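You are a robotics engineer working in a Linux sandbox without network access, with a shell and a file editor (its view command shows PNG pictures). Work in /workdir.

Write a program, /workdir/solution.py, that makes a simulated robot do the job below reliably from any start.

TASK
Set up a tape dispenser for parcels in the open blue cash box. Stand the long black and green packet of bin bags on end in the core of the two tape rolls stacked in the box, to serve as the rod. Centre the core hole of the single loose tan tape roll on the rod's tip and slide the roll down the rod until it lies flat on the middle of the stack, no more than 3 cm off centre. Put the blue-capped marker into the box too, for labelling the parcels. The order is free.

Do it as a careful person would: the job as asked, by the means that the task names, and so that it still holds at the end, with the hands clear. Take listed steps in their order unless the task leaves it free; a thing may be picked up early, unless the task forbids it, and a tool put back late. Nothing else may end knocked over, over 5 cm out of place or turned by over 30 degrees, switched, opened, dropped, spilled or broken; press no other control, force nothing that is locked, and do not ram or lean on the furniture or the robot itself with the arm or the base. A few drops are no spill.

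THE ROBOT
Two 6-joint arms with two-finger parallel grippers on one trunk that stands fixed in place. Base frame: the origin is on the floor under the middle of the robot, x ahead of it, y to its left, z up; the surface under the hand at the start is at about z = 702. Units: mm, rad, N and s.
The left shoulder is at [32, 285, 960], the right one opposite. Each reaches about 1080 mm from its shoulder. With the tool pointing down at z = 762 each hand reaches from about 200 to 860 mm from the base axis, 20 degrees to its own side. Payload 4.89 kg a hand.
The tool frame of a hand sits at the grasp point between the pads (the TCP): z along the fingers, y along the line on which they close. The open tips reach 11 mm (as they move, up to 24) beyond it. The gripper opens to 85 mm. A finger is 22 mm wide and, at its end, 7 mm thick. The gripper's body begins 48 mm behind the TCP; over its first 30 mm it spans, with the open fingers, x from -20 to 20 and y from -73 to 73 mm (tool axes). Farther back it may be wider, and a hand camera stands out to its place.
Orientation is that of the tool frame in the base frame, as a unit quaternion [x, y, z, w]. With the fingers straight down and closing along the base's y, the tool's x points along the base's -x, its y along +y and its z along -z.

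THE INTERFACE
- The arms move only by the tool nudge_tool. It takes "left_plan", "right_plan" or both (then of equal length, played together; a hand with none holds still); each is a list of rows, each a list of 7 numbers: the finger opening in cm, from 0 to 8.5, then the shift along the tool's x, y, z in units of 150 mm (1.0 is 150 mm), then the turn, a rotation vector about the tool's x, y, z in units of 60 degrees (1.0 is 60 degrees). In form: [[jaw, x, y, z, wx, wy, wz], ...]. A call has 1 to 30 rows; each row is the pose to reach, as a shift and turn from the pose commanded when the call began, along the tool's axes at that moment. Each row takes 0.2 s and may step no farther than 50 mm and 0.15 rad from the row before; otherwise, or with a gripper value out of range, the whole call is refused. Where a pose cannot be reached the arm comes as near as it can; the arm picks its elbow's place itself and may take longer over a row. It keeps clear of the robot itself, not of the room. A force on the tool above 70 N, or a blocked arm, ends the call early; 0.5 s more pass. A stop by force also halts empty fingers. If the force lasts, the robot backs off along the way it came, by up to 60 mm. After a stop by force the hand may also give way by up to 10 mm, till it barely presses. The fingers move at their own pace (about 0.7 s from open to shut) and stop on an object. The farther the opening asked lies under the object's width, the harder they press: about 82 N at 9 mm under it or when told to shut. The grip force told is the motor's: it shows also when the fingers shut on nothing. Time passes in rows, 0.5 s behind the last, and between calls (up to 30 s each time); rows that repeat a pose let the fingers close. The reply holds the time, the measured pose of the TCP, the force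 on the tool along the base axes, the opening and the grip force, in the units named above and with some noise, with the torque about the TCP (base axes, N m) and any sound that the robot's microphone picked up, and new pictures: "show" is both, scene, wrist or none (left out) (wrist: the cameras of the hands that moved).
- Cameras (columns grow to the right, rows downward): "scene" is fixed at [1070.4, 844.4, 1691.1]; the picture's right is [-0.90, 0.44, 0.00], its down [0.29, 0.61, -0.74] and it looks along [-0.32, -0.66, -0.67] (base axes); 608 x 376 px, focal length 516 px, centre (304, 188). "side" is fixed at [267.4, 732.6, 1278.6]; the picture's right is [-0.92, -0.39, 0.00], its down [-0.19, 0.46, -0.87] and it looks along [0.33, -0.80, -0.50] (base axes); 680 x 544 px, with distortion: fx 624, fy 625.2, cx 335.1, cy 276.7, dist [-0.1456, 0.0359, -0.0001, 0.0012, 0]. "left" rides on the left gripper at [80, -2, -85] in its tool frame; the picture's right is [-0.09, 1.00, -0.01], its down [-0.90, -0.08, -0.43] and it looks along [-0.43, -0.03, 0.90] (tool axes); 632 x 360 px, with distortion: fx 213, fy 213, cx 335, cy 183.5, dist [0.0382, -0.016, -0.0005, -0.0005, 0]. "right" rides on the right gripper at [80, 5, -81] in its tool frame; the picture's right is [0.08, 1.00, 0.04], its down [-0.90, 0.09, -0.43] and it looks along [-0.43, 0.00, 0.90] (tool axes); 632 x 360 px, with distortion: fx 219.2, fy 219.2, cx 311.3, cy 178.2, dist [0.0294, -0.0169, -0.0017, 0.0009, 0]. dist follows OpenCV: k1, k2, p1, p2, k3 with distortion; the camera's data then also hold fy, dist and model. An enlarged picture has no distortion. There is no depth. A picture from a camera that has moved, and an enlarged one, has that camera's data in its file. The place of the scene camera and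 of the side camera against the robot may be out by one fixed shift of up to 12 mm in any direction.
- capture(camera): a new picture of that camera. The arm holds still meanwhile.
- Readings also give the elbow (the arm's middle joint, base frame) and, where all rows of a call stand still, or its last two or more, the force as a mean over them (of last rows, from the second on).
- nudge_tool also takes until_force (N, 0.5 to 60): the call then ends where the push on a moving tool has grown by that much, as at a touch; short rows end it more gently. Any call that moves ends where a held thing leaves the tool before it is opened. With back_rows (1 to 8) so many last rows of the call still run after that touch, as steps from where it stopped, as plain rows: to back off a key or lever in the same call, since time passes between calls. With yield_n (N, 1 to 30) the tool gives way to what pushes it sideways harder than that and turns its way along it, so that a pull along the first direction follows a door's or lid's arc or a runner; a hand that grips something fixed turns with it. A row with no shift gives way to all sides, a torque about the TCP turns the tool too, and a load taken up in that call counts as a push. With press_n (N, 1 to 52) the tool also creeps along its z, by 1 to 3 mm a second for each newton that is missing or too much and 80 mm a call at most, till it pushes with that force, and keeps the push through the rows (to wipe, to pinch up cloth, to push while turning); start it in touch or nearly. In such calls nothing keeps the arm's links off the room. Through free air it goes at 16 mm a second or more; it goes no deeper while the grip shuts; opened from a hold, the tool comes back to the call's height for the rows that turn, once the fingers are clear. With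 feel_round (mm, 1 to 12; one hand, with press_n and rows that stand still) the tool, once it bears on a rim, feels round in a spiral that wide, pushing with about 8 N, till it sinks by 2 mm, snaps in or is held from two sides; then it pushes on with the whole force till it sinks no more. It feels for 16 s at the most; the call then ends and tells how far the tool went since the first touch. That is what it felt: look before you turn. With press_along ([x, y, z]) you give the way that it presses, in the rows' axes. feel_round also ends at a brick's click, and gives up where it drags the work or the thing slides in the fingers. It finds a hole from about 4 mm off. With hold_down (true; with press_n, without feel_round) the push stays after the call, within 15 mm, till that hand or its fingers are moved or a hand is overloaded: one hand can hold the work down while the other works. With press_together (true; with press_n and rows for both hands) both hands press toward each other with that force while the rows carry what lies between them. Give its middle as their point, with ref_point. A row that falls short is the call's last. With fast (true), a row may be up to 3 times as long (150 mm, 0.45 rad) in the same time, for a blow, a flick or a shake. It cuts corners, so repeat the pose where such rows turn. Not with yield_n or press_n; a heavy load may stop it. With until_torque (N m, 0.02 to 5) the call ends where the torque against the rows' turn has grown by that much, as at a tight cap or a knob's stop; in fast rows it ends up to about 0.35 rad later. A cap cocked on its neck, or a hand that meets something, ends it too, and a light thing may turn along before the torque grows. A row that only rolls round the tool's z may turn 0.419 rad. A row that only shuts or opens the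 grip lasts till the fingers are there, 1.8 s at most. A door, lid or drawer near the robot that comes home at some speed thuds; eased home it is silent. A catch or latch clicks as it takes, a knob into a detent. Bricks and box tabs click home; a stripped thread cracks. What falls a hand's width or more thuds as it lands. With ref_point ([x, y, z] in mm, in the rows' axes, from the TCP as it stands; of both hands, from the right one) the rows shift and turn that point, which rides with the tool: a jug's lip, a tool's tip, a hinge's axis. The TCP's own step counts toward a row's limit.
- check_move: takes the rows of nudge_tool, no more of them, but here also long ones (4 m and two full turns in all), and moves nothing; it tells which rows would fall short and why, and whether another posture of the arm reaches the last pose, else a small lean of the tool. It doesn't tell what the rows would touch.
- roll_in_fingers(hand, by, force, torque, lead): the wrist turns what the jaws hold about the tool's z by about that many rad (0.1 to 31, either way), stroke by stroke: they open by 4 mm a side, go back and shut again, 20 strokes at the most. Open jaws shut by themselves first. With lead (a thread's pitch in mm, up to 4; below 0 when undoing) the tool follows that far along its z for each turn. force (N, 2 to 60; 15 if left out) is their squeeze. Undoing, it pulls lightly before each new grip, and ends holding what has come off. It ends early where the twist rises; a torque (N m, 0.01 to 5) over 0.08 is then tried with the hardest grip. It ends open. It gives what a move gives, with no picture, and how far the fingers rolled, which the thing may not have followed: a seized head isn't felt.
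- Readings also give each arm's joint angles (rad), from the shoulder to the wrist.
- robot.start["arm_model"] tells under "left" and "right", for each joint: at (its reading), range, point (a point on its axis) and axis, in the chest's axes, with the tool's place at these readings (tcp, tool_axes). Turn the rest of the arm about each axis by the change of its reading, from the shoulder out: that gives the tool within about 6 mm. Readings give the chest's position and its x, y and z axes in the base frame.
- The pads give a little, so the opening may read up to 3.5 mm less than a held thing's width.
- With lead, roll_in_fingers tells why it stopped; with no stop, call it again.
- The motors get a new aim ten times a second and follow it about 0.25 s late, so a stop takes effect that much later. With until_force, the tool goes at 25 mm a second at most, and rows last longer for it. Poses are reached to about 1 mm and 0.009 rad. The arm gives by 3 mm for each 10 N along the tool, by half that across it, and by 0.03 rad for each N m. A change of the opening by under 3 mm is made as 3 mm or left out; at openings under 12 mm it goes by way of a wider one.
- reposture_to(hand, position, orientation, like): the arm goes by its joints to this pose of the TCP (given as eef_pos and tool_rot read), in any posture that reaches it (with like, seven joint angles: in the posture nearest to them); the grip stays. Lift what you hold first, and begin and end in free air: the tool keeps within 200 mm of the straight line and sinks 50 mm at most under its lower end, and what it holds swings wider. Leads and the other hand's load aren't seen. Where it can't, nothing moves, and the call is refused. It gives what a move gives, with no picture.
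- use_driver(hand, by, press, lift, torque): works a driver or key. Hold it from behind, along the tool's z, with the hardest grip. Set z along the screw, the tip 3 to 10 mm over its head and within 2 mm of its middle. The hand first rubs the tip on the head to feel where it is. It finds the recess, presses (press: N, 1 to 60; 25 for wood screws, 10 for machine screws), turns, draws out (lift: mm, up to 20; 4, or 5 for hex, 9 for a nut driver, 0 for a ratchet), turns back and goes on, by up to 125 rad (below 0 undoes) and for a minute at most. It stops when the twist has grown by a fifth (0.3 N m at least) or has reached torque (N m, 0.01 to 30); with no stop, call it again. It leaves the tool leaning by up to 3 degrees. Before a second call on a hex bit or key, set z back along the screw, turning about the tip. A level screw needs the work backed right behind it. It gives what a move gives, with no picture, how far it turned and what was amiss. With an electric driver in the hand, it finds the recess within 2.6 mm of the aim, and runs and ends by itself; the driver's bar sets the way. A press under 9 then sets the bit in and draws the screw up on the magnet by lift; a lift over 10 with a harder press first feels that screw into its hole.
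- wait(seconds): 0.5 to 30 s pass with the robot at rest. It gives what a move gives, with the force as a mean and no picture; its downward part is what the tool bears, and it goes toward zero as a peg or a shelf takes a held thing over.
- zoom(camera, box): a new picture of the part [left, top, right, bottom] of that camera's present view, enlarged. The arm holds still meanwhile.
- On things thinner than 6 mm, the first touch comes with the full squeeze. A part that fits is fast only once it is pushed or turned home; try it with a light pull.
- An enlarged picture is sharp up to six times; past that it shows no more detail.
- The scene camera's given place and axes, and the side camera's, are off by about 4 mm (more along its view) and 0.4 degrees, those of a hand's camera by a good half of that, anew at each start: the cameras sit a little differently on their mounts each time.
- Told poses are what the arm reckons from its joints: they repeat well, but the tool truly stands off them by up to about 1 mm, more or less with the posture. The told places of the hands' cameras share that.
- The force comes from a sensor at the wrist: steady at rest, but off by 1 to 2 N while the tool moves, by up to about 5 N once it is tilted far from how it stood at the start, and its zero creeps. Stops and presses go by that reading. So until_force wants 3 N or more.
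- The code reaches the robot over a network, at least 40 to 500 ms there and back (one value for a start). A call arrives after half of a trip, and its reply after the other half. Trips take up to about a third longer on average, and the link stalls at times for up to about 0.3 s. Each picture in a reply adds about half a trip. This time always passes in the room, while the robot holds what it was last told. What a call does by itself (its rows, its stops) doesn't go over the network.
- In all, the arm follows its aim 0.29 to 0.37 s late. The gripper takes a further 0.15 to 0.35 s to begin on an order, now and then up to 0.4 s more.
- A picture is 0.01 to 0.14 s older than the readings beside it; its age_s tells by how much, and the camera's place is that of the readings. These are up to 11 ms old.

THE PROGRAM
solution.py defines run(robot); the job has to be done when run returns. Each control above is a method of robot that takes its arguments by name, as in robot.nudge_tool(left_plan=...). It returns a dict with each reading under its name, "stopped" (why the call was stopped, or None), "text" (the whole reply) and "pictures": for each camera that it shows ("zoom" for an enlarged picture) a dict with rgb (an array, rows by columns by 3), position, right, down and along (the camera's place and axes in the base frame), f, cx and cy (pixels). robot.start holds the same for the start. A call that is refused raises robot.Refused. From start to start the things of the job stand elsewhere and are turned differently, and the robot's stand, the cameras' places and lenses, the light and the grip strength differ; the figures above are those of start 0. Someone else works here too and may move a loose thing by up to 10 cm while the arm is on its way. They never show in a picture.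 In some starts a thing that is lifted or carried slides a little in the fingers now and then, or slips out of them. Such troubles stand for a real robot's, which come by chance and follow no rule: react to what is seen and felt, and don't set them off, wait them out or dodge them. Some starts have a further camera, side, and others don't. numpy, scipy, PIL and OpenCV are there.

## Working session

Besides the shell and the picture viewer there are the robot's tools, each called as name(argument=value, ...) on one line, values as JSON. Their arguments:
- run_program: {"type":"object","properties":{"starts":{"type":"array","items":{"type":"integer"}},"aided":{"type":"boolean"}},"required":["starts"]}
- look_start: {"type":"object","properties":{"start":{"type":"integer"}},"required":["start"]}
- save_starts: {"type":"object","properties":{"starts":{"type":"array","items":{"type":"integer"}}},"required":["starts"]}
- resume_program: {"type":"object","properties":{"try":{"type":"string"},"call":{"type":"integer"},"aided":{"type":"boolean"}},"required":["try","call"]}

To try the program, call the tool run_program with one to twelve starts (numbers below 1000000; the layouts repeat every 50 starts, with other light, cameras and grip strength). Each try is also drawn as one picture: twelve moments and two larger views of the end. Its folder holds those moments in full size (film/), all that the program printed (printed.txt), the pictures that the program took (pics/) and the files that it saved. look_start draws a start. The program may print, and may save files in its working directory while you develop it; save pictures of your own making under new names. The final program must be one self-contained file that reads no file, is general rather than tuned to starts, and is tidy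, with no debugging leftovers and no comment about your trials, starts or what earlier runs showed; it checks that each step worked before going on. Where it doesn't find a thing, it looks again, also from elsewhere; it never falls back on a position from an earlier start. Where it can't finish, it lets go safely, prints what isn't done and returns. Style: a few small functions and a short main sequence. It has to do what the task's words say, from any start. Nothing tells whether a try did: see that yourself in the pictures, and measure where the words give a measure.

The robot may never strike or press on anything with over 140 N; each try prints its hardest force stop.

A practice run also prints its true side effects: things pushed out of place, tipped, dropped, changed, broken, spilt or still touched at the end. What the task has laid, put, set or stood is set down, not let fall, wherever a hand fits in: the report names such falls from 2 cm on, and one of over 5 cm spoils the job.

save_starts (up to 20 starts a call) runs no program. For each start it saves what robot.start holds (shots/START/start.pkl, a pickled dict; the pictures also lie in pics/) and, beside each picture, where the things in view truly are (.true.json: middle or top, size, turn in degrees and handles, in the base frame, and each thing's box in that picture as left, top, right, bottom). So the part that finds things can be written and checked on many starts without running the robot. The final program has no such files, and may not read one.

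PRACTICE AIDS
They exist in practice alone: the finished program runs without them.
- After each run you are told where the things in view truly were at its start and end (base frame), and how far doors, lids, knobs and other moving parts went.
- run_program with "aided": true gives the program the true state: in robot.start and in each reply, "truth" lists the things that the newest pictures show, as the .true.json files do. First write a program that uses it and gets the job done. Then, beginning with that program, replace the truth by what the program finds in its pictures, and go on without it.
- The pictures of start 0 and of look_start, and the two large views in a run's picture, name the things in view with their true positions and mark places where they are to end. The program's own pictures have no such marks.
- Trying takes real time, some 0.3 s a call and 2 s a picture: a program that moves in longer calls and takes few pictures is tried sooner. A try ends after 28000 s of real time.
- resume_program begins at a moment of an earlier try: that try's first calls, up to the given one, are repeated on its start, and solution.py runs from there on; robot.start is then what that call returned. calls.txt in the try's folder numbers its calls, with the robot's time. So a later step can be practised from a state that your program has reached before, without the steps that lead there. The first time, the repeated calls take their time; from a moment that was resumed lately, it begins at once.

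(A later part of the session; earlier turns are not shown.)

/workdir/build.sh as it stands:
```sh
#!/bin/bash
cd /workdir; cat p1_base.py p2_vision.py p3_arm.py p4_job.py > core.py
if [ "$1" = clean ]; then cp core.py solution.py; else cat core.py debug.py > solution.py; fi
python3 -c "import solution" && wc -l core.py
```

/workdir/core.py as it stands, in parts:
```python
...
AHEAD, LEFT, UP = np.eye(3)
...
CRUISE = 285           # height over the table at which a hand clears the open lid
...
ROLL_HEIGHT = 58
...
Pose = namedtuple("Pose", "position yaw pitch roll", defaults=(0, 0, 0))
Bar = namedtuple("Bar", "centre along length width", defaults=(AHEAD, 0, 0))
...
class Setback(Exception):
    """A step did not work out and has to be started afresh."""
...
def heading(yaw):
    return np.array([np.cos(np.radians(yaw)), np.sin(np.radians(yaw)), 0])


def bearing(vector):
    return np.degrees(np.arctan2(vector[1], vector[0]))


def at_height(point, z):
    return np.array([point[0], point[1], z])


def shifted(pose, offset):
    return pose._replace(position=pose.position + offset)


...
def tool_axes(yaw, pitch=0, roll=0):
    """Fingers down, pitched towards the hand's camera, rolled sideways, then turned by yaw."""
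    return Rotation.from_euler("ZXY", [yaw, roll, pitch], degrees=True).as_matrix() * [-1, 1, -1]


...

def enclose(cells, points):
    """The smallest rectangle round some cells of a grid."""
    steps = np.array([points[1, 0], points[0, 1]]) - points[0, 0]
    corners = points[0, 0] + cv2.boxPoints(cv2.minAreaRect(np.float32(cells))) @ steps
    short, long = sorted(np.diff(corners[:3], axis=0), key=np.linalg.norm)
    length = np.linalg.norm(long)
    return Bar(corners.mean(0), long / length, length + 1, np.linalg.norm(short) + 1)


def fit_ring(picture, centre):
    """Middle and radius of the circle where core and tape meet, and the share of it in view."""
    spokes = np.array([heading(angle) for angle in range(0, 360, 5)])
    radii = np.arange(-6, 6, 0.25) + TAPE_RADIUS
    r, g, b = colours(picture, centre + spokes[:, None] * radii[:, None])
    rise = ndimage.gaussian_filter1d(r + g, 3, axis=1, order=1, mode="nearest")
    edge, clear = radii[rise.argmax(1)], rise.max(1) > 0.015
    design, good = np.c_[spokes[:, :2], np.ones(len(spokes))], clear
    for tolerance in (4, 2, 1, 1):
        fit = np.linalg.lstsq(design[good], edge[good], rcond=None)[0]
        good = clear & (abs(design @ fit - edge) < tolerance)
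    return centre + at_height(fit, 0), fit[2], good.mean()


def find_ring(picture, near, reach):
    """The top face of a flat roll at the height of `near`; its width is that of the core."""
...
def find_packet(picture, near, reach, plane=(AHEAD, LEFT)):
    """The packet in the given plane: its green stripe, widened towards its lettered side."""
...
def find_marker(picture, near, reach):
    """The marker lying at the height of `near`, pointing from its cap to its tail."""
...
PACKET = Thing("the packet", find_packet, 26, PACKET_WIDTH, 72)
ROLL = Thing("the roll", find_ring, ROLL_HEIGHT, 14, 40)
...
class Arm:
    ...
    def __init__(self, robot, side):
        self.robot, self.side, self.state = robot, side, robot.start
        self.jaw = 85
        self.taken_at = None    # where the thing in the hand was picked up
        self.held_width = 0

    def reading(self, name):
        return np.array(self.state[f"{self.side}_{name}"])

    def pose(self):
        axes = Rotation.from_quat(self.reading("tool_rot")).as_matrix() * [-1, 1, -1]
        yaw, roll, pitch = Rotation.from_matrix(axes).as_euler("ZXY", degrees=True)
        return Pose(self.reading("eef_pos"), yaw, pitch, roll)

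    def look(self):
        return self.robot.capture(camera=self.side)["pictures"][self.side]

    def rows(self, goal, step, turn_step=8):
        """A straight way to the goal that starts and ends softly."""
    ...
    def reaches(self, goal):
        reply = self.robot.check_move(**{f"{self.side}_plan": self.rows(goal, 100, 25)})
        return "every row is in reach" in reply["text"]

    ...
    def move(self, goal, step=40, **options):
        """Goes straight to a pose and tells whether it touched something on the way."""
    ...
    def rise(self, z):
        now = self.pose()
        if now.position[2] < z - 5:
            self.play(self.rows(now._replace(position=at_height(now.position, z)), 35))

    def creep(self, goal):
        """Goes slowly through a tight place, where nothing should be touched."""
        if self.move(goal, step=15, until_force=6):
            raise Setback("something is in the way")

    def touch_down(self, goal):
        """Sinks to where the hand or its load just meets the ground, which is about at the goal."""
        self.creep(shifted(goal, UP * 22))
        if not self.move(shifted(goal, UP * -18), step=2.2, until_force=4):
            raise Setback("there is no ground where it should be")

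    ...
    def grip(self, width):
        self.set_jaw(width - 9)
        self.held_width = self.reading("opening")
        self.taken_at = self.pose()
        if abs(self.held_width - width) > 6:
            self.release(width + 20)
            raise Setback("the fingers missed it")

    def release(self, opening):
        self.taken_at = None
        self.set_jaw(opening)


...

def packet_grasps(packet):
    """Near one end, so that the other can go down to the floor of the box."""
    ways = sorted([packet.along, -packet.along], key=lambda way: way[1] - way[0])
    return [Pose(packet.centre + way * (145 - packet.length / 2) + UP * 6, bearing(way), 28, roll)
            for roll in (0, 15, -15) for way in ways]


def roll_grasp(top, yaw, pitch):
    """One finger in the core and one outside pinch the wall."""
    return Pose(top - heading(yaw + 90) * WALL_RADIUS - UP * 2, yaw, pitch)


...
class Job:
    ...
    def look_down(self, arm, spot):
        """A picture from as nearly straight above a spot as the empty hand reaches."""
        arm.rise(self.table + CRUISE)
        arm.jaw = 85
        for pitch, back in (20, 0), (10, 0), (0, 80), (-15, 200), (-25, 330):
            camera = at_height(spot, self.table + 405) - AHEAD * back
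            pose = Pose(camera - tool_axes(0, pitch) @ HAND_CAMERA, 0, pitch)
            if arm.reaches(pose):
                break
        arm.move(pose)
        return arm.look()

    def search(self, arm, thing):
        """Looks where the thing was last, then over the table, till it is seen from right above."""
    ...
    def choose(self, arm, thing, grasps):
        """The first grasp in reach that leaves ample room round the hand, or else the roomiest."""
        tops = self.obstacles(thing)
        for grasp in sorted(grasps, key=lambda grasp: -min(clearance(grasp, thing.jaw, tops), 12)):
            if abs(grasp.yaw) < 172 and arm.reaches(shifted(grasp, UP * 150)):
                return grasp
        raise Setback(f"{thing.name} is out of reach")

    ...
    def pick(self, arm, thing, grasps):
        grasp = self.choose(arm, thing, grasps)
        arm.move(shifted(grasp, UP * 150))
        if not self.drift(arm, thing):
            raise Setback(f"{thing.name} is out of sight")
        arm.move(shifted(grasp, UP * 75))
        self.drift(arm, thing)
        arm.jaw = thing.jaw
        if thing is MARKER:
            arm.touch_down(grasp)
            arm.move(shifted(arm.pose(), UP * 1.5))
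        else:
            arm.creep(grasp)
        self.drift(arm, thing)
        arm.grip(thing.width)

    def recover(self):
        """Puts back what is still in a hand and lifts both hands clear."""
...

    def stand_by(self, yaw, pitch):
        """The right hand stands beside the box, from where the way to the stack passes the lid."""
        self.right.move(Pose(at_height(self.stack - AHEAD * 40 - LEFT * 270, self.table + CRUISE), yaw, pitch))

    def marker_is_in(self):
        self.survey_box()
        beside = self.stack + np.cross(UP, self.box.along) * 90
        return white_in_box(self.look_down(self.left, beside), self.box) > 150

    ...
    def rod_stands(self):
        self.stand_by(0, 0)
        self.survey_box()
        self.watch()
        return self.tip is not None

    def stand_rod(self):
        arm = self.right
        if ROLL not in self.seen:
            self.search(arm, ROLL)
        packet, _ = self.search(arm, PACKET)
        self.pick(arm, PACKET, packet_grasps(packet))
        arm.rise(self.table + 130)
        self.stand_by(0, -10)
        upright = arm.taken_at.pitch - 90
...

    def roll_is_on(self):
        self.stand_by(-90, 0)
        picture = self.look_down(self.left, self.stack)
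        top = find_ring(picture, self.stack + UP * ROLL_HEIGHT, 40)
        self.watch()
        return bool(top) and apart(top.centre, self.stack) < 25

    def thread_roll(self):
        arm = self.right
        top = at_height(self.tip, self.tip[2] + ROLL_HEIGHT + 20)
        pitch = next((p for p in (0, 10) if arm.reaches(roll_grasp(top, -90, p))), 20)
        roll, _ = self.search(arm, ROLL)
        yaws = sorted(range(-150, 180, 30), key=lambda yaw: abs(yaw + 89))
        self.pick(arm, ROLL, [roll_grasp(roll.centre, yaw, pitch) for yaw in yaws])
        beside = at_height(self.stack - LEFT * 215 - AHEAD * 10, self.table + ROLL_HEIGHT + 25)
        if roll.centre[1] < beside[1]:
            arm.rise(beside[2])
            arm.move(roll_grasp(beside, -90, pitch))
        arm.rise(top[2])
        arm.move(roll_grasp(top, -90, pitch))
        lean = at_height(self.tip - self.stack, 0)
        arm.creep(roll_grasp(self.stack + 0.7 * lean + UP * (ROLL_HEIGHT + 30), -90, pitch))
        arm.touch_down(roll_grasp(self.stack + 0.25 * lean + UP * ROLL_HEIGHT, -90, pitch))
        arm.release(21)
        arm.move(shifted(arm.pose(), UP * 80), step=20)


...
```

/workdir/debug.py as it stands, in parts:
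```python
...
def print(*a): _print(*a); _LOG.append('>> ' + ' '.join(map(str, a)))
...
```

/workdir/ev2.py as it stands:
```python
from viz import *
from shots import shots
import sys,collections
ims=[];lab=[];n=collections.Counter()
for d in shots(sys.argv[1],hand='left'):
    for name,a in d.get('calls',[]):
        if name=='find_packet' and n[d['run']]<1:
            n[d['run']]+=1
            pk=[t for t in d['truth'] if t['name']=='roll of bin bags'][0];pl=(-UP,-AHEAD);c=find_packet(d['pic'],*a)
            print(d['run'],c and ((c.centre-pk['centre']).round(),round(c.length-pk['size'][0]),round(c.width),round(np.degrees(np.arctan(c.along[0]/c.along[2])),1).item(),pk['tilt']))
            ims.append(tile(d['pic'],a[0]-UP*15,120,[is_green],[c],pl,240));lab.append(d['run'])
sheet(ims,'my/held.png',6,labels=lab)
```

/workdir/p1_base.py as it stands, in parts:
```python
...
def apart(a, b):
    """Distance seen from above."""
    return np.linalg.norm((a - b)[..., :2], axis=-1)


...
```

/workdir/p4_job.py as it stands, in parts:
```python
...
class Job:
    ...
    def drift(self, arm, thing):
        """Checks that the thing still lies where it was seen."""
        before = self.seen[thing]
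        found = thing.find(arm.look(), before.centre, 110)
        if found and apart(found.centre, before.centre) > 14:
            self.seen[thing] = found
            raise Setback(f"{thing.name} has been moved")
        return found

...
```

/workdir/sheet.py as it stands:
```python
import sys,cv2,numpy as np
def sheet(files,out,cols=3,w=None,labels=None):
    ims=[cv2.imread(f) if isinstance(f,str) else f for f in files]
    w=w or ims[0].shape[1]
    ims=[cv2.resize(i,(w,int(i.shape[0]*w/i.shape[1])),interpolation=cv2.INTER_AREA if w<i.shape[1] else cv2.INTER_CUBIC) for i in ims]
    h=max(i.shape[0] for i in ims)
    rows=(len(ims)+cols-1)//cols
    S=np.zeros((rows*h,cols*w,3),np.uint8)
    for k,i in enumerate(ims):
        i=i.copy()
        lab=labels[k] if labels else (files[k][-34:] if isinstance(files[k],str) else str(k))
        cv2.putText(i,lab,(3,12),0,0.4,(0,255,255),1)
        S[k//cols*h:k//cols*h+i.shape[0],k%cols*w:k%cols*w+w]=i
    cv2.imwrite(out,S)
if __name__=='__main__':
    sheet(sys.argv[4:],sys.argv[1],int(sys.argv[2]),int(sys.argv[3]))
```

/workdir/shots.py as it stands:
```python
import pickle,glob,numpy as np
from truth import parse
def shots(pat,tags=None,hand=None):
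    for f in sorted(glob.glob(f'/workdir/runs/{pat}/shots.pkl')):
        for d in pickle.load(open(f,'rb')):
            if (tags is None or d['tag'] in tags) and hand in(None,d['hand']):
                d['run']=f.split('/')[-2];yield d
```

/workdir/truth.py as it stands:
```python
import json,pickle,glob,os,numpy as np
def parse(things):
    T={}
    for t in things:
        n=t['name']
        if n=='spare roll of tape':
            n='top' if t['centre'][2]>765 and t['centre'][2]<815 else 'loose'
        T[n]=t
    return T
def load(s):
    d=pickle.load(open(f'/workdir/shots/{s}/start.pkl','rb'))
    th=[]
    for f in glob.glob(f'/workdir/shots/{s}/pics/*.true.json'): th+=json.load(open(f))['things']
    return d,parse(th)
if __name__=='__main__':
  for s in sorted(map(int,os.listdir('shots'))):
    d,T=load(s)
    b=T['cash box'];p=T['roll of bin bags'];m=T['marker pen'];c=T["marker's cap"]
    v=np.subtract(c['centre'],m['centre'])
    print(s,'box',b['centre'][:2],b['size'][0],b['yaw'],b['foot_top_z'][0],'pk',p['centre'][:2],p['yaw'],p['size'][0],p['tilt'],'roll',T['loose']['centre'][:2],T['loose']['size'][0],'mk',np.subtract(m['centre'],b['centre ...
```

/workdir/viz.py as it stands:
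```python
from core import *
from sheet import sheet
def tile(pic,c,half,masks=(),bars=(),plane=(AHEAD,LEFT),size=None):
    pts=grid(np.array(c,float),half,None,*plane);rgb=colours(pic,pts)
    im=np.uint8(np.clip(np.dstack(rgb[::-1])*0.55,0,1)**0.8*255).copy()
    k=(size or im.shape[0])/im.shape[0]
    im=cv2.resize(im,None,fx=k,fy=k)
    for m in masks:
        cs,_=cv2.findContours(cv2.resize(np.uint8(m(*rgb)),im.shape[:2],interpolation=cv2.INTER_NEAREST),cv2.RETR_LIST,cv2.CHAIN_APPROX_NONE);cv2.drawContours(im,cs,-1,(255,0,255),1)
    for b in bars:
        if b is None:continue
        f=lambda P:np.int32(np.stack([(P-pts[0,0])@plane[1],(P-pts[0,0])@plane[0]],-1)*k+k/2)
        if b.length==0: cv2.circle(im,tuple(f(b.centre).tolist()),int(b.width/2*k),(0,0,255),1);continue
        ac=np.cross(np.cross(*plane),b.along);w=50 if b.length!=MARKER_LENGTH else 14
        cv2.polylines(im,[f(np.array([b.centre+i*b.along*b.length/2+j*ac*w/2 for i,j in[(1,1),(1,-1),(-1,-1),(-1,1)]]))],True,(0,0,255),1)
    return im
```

View /workdir/my/held.png

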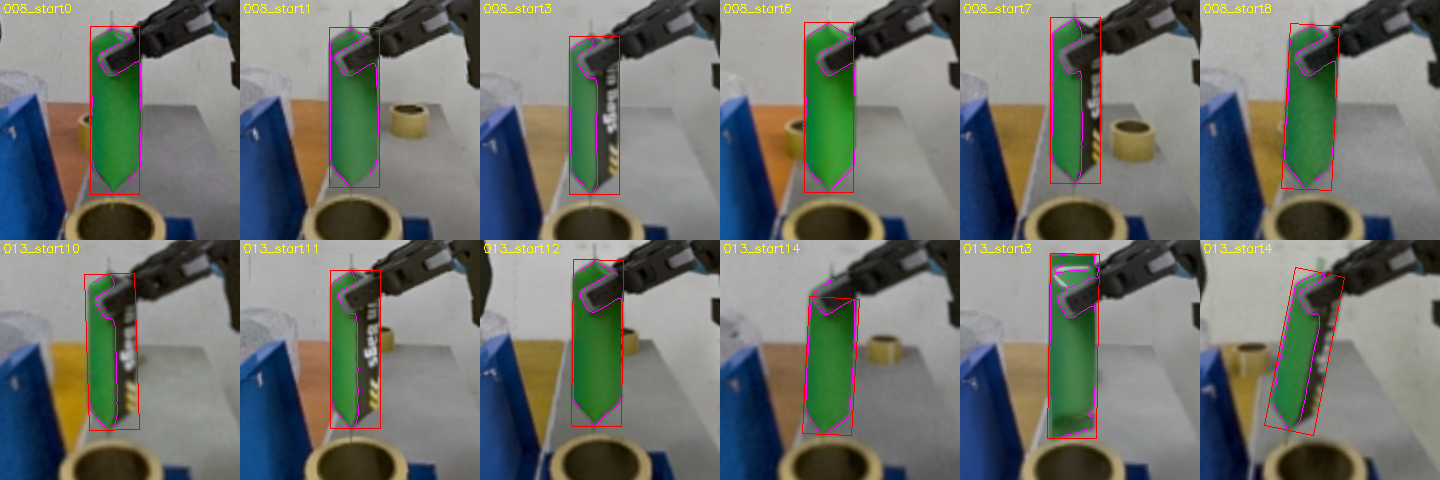

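```bash
cd /workdir && python3 - <<'EOF'
s=open('p2_vision.py').read()
a=s.index('def enclose(');b=s.index('def fit_ring(')
s=s[:a]+'''def enclose(cells, points):
    """The rectangle round some cells of a grid that follows their long, straight edges."""
    def sharpness(yaw):
        offsets = 4 * cells @ heading(yaw + 90)[:2]
        profile = np.pad(np.bincount(np.int32(offsets - offsets.min())), 20).astype(float)
        return np.sum(ndimage.gaussian_filter1d(profile, 6, order=1) ** 2)

    rough = bearing(np.linalg.eigh(np.cov(cells.T))[1][:, 1])
    yaw = max(rough + np.arange(-6, 6, 0.2), key=sharpness)
    sides = np.array([heading(yaw), heading(yaw + 90)])[:, :2]
    low, high = (cells @ sides.T).min(0), (cells @ sides.T).max(0)
    sides = sides @ (np.array([points[1, 0], points[0, 1]]) - points[0, 0])
    return Bar(points[0, 0] + (low + high) / 2 @ sides, sides[0], *(high - low + 1))


'''+s[b:]
open('p2_vision.py','w').write(s)

s=open('p3_arm.py').read()
s=s.replace("        self.jaw = 85\n","        self.jaw, self.yaw = 85, 0\n")
s=s.replace('''        return Pose(self.reading("eef_pos"), yaw, pitch, roll)''','''        self.yaw += (yaw - self.yaw + 180) % 360 - 180
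        return Pose(self.reading("eef_pos"), self.yaw, pitch, roll)''')
s=s.replace("self.rows(goal, 100, 25)","self.rows(goal, 100, 30)")
open('p3_arm.py','w').write(s)

s=open('p4_job.py').read()
a=s.index('def packet_grasps(');b=s.index('def roll_grasp(')
s=s[:a]+'''def packet_grasps(packet):
    """Near one end, so that the other can go down to the floor of the box."""
    yaws = sorted(bearing(packet.along) + np.arange(-360, 361, 180), key=abs)[:3]
    return [Pose(packet.centre + heading(yaw) * (145 - packet.length / 2) + UP * 6, yaw * ease, 28, roll)
            for ease in (1, 0.95) for roll in (0, 15, -15) for yaw in yaws]


'''+s[b:]
s=s.replace("if abs(grasp.yaw) < 172 and arm.reaches","if arm.reaches")
a=s.index('    def stand_by(');b=s.index('    def marker_is_in(')
s=s[:a]+'''    def stand_by(self, yaw=0, pitch=0, height=CRUISE):
        """The right hand stands beside the box, from where the way to the stack passes the lid."""
        self.right.rise(self.table + min(height, 250))
        self.right.move(Pose(at_height(self.stack - [40, 320, 0], self.table + height), yaw, pitch))

'''+s[b:]
s=s.replace("self.stand_by(0, 0)","self.stand_by()").replace("self.stand_by(-90, 0)","self.stand_by()")
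a=s.index('    def stand_rod(');b=s.index('    def roll_is_on(')
s=s[:a]+'''    def fetch_packet(self):
        """Takes the packet and brings it upright over the stack."""
        if ROLL not in self.seen:
            self.search(self.right, ROLL)
        packet, _ = self.search(self.right, PACKET)
        grasp = self.pick(self.right, PACKET, packet_grasps(packet))
        self.stand_by(grasp.yaw, grasp.pitch, 120)
        self.stand_by(0, grasp.pitch, 120)
        self.stand_by(0, -10)
        self.right.move(Pose(self.stack + [-6, 0, 180], 0, grasp.pitch - 90, 0))

    def gauge_packet(self):
        """The held packet's foot in the tool's frame, the pitch that sets it upright, and
        whether its end seams face the watching camera."""
        hand, picture = self.right.pose(), self.left.look()
        ring = find_ring(picture, self.stack, 12)
        held = find_packet(picture, hand.position - UP * 55, 40, (AHEAD, UP))
        if not ring or not held:
            raise Setback("the packet is not to be seen over the stack")
        down = held.along * -np.sign(held.along[2])
        foot = held.centre + down * (held.length / 2 + 6) + AHEAD * (self.stack - ring.centre) - hand.position
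        if not 128 < np.linalg.norm(foot) < 180 or down[2] > -0.9:
            raise Setback("the packet sits badly in the fingers")
        return foot @ tool_axes(*hand[1:]), hand.pitch + np.degrees(np.arcsin(down[0])), held.length > 176

    def stand_rod(self):
        """The packet stands on a thin seam, so it is leant on the core before it is let go."""
        arm = self.right
        self.fetch_packet()
        foot, upright, seam_on = self.gauge_packet()
        side = -LEFT if seam_on else AHEAD

        def foot_at(depth, lean=0):
            angles = 0, upright + lean * side[0], -lean * side[1]
            return Pose(self.stack - UP * depth + side * 1.5 * lean - tool_axes(*angles) @ foot, *angles)

        arm.move(foot_at(-15))
        arm.creep(foot_at(94))
        arm.touch_down(foot_at(2 * ROLL_HEIGHT, lean=4))
        for extra in 3.5, 8, 24:
            arm.release(arm.held_width + extra)
        arm.move(shifted(arm.pose(), tool_axes(0, upright)[:, 2] * -70), step=20)
        arm.rise(self.table + CRUISE)
        del self.seen[PACKET]

'''+s[b:]
s=s.replace('''        arm.grip(thing.width)
''','''        arm.grip(thing.width)
        return grasp
''')
s=s.replace('''        self.pick(arm, ROLL, [roll_grasp(roll.centre, yaw, pitch) for yaw in yaws])
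''','''        pitch = self.pick(arm, ROLL, [roll_grasp(roll.centre, y, p) for p in (pitch, 25) for y in yaws]).pitch
''')
open('p4_job.py','w').write(s)
EOF
./build.sh; python3 ev2.py '0[01][83]*'
cat > ev3.py <<'EOF'
# errors of lying things vs truth over logged shots
from core import *
from shots import shots
from truth import parse
import sys,collections,time
E=collections.defaultdict(list)
for d in shots(sys.argv[1]):
    if not d['truth']:continue
    T=parse(d['truth'])
    for name,a in d.get('calls',[]):
        t0=time.process_time()
        if name=='find_packet' and len(a)==2 and 'roll of bin bags' in T:
            pk=T['roll of bin bags'];c=find_packet(d['pic'],*a)
            e=[*(c.centre-pk['centre'])[:2],c.length-pk['size'][0],(bearing(c.along)-pk['yaw']+90)%180-90] if c else None
        elif name=='find_marker' and 'marker pen' in T and "marker's cap" in T:
            cap=np.array(T["marker's cap"]['centre']);u=heading(bearing(T['marker pen']['centre']-cap));mc=cap+u*(69-T["marker's cap"]['size'][2]/2)
            c=find_marker(d['pic'],*a);e=[(c.centre-mc)@u,(c.centre-mc)@np.cross(UP,u),0,(bearing(c.along)-bearing(u)+180)%360-180] if c else None
        else: continue
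        if e is None or max(map(abs,e[:2]))>8 or abs(e[2])>15 or abs(e[3])>5: print(d['run'],d['clock'],name,round(d['p'][2]),e and np.round(e))
        if e:E[name].append(e+[time.process_time()-t0])
for k,v in E.items(): print(k,len(v),np.mean(v,0).round(2),np.std(v,0).round(2))
EOF
python3 ev3.py '0[01][83]*'
```

```text
627 core.py
008_start0 (array([-1.,  2., -8.]), -21, 53, -0.0, 90)
008_start1 (array([-0., -1., -5.]), -24, 49, 0.2, 90)
008_start3 (array([-2., -1., -9.]), -22, 28, 0.1, 90)
008_start6 (array([-0.,  1., -7.]), -20, 53, -0.1, 90)
008_start7 (array([-3., -2., -4.]), -19, 32, 0.1, 90)
008_start8 (array([ 0.,  0., -6.]), -24, 51, -2.8, 92)
013_start10 (array([  1.,   1., -10.]), -24, 30, 0.9, 90)
013_start11 (array([-2.,  1., -5.]), -22, 28, 0.5, 90)
013_start12 (array([-3.,  0., -3.]), -21, 51, -0.1, 90)
013_start14 (array([  2.,  -1., -15.]), -39, 48, -2.7, 93)
013_start3 (array([-3.,  2., -3.]), 5, 50, -0.1, 89)
013_start4 (array([ 1., -1., -4.]), -17, 36, -11.3, 102)
008_start0 81.7 find_packet 808 [-13.   9. -40.   0.]
008_start0 103.8 find_packet 808 [  8.  -4. -12.  -0.]
008_start3 25.0 find_marker 727 [11.  1.  0.  2.]
008_start7 78.3 find_packet 993 [-1. 12.  0.  1.]
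008_start7 81.8 find_packet 994 [-0. 10.  3.  0.]
013_start10 17.8 find_marker 803 [-8.  2.  0.  2.]
013_start10 27.8 find_marker 718 [-14.   2.   0.   3.]
013_start10 45.8 find_marker 803 [-9.  2.  0.  2.]
013_start10 55.8 find_marker 718 [-15.   2.   0.   3.]
013_start11 87.8 find_packet 728 [ 10.   3. -23.  -0.]
013_start14 168.5 find_packet 807 [-25. -16.  -0.  -1.]
013_start3 28.8 find_marker 727 [11.  1.  0.  3.]
013_start4 24.1 find_marker 721 [-8.  1.  0.  3.]
013_start9 68.5 find_packet 998 [-20.  -3. -44.  -0.]
find_marker 78 [-0.87  0.26  0.    1.44  0.21] [4.73 1.35 0.   0.79 0.04]
find_packet 212 [ 1.74 -0.13 -1.85 -0.01  0.05] [3.66 2.79 5.27 0.36 0.03]
```

```bash
cd /workdir && cat > show.py <<'EOF'
# show.py run:clock ... -> my/show.png tiles of the finder's plane view
from viz import *
from shots import shots
import sys,core
ims=[];lab=[]
for arg in sys.argv[1:]:
    r,c=arg.split(':')
    for d in shots(r):
        if abs(d['clock']-float(c))<0.05:
            name,a=d['calls'][0];b=getattr(core,name)(d['pic'],*a)
            m={'find_packet':is_green,'find_marker':is_blue,'find_ring':is_tan}[name]
            ims.append(tile(d['pic'],a[0],150,[m],[b],a[2] if len(a)>2 else (AHEAD,LEFT),300));lab.append(arg)
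sheet(ims,'my/show.png',min(len(ims),4),labels=lab)
EOF
python3 show.py 013_start9:68.5 008_start7:81.8 008_start0:81.7 013_start14:168.5
```

```text
(no output)
```

View /workdir/my/show.png

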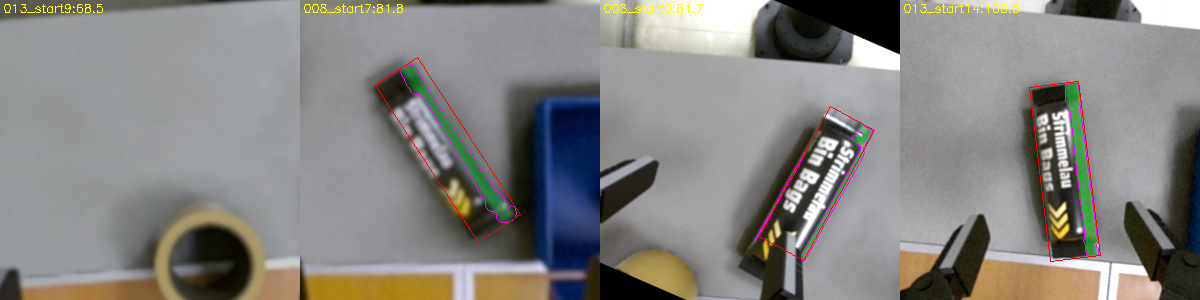

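```bash
cd /workdir && python3 - <<'EOF'
s=open('p2_vision.py').read()
s=s.replace('''    low, high = (cells @ sides.T).min(0), (cells @ sides.T).max(0)
''','''    along, across = sides @ cells.T
    slices = [across[along // 4 == k] for k in np.unique(along // 4)]
    low = np.array([along.min(), np.median([part.min() for part in slices])])
    high = np.array([along.max(), np.median([part.max() for part in slices])])
''')
open('p2_vision.py','w').write(s)
s=open('p4_job.py').read()
s=s.replace("apart(found.centre, before.centre) > 14","apart(found.centre, before.centre) > 20")
open('p4_job.py','w').write(s)
EOF
./build.sh; python3 ev2.py '0[01][83]*' | cut -c1-70; python3 ev3.py '0[01][83]*' | grep packet
```

```text
630 core.py
008_start0 (array([-2.,  2., -8.]), -21, 50, -0.0, 90)
008_start1 (array([-1., -1., -5.]), -24, 47, 0.2, 90)
008_start3 (array([-3., -1., -9.]), -22, 26, 0.1, 90)
008_start6 (array([-1.,  1., -7.]), -20, 50, -0.1, 90)
008_start7 (array([-4., -2., -4.]), -19, 30, 0.1, 90)
008_start8 (array([-0.,  0., -6.]), -24, 48, -2.8, 92)
013_start10 (array([ -1.,   1., -10.]), -24, 27, 0.9, 90)
013_start11 (array([-3.,  1., -5.]), -22, 27, 0.5, 90)
013_start12 (array([-3.,  0., -3.]), -21, 49, -0.1, 90)
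013_start14 (array([  2.,  -1., -15.]), -39, 46, -2.7, 93)
013_start3 (array([-4.,  2., -3.]), 5, 46, -0.1, 89)
013_start4 (array([-1., -1., -5.]), -17, 33, -11.3, 102)
008_start0 81.7 find_packet 808 [-12.  11. -40.   0.]
008_start7 78.3 find_packet 993 [2. 8. 0. 1.]
013_start11 87.8 find_packet 728 [ 10.   5. -23.  -0.]
013_start14 168.5 find_packet 807 [-25. -17.  -0.  -1.]
013_start9 68.5 find_packet 998 [-20.  -1. -44.  -0.]
find_packet 212 [ 1.56 -0.22 -1.85 -0.01  0.06] [3.78 3.17 5.27 0.36 0.03]
```

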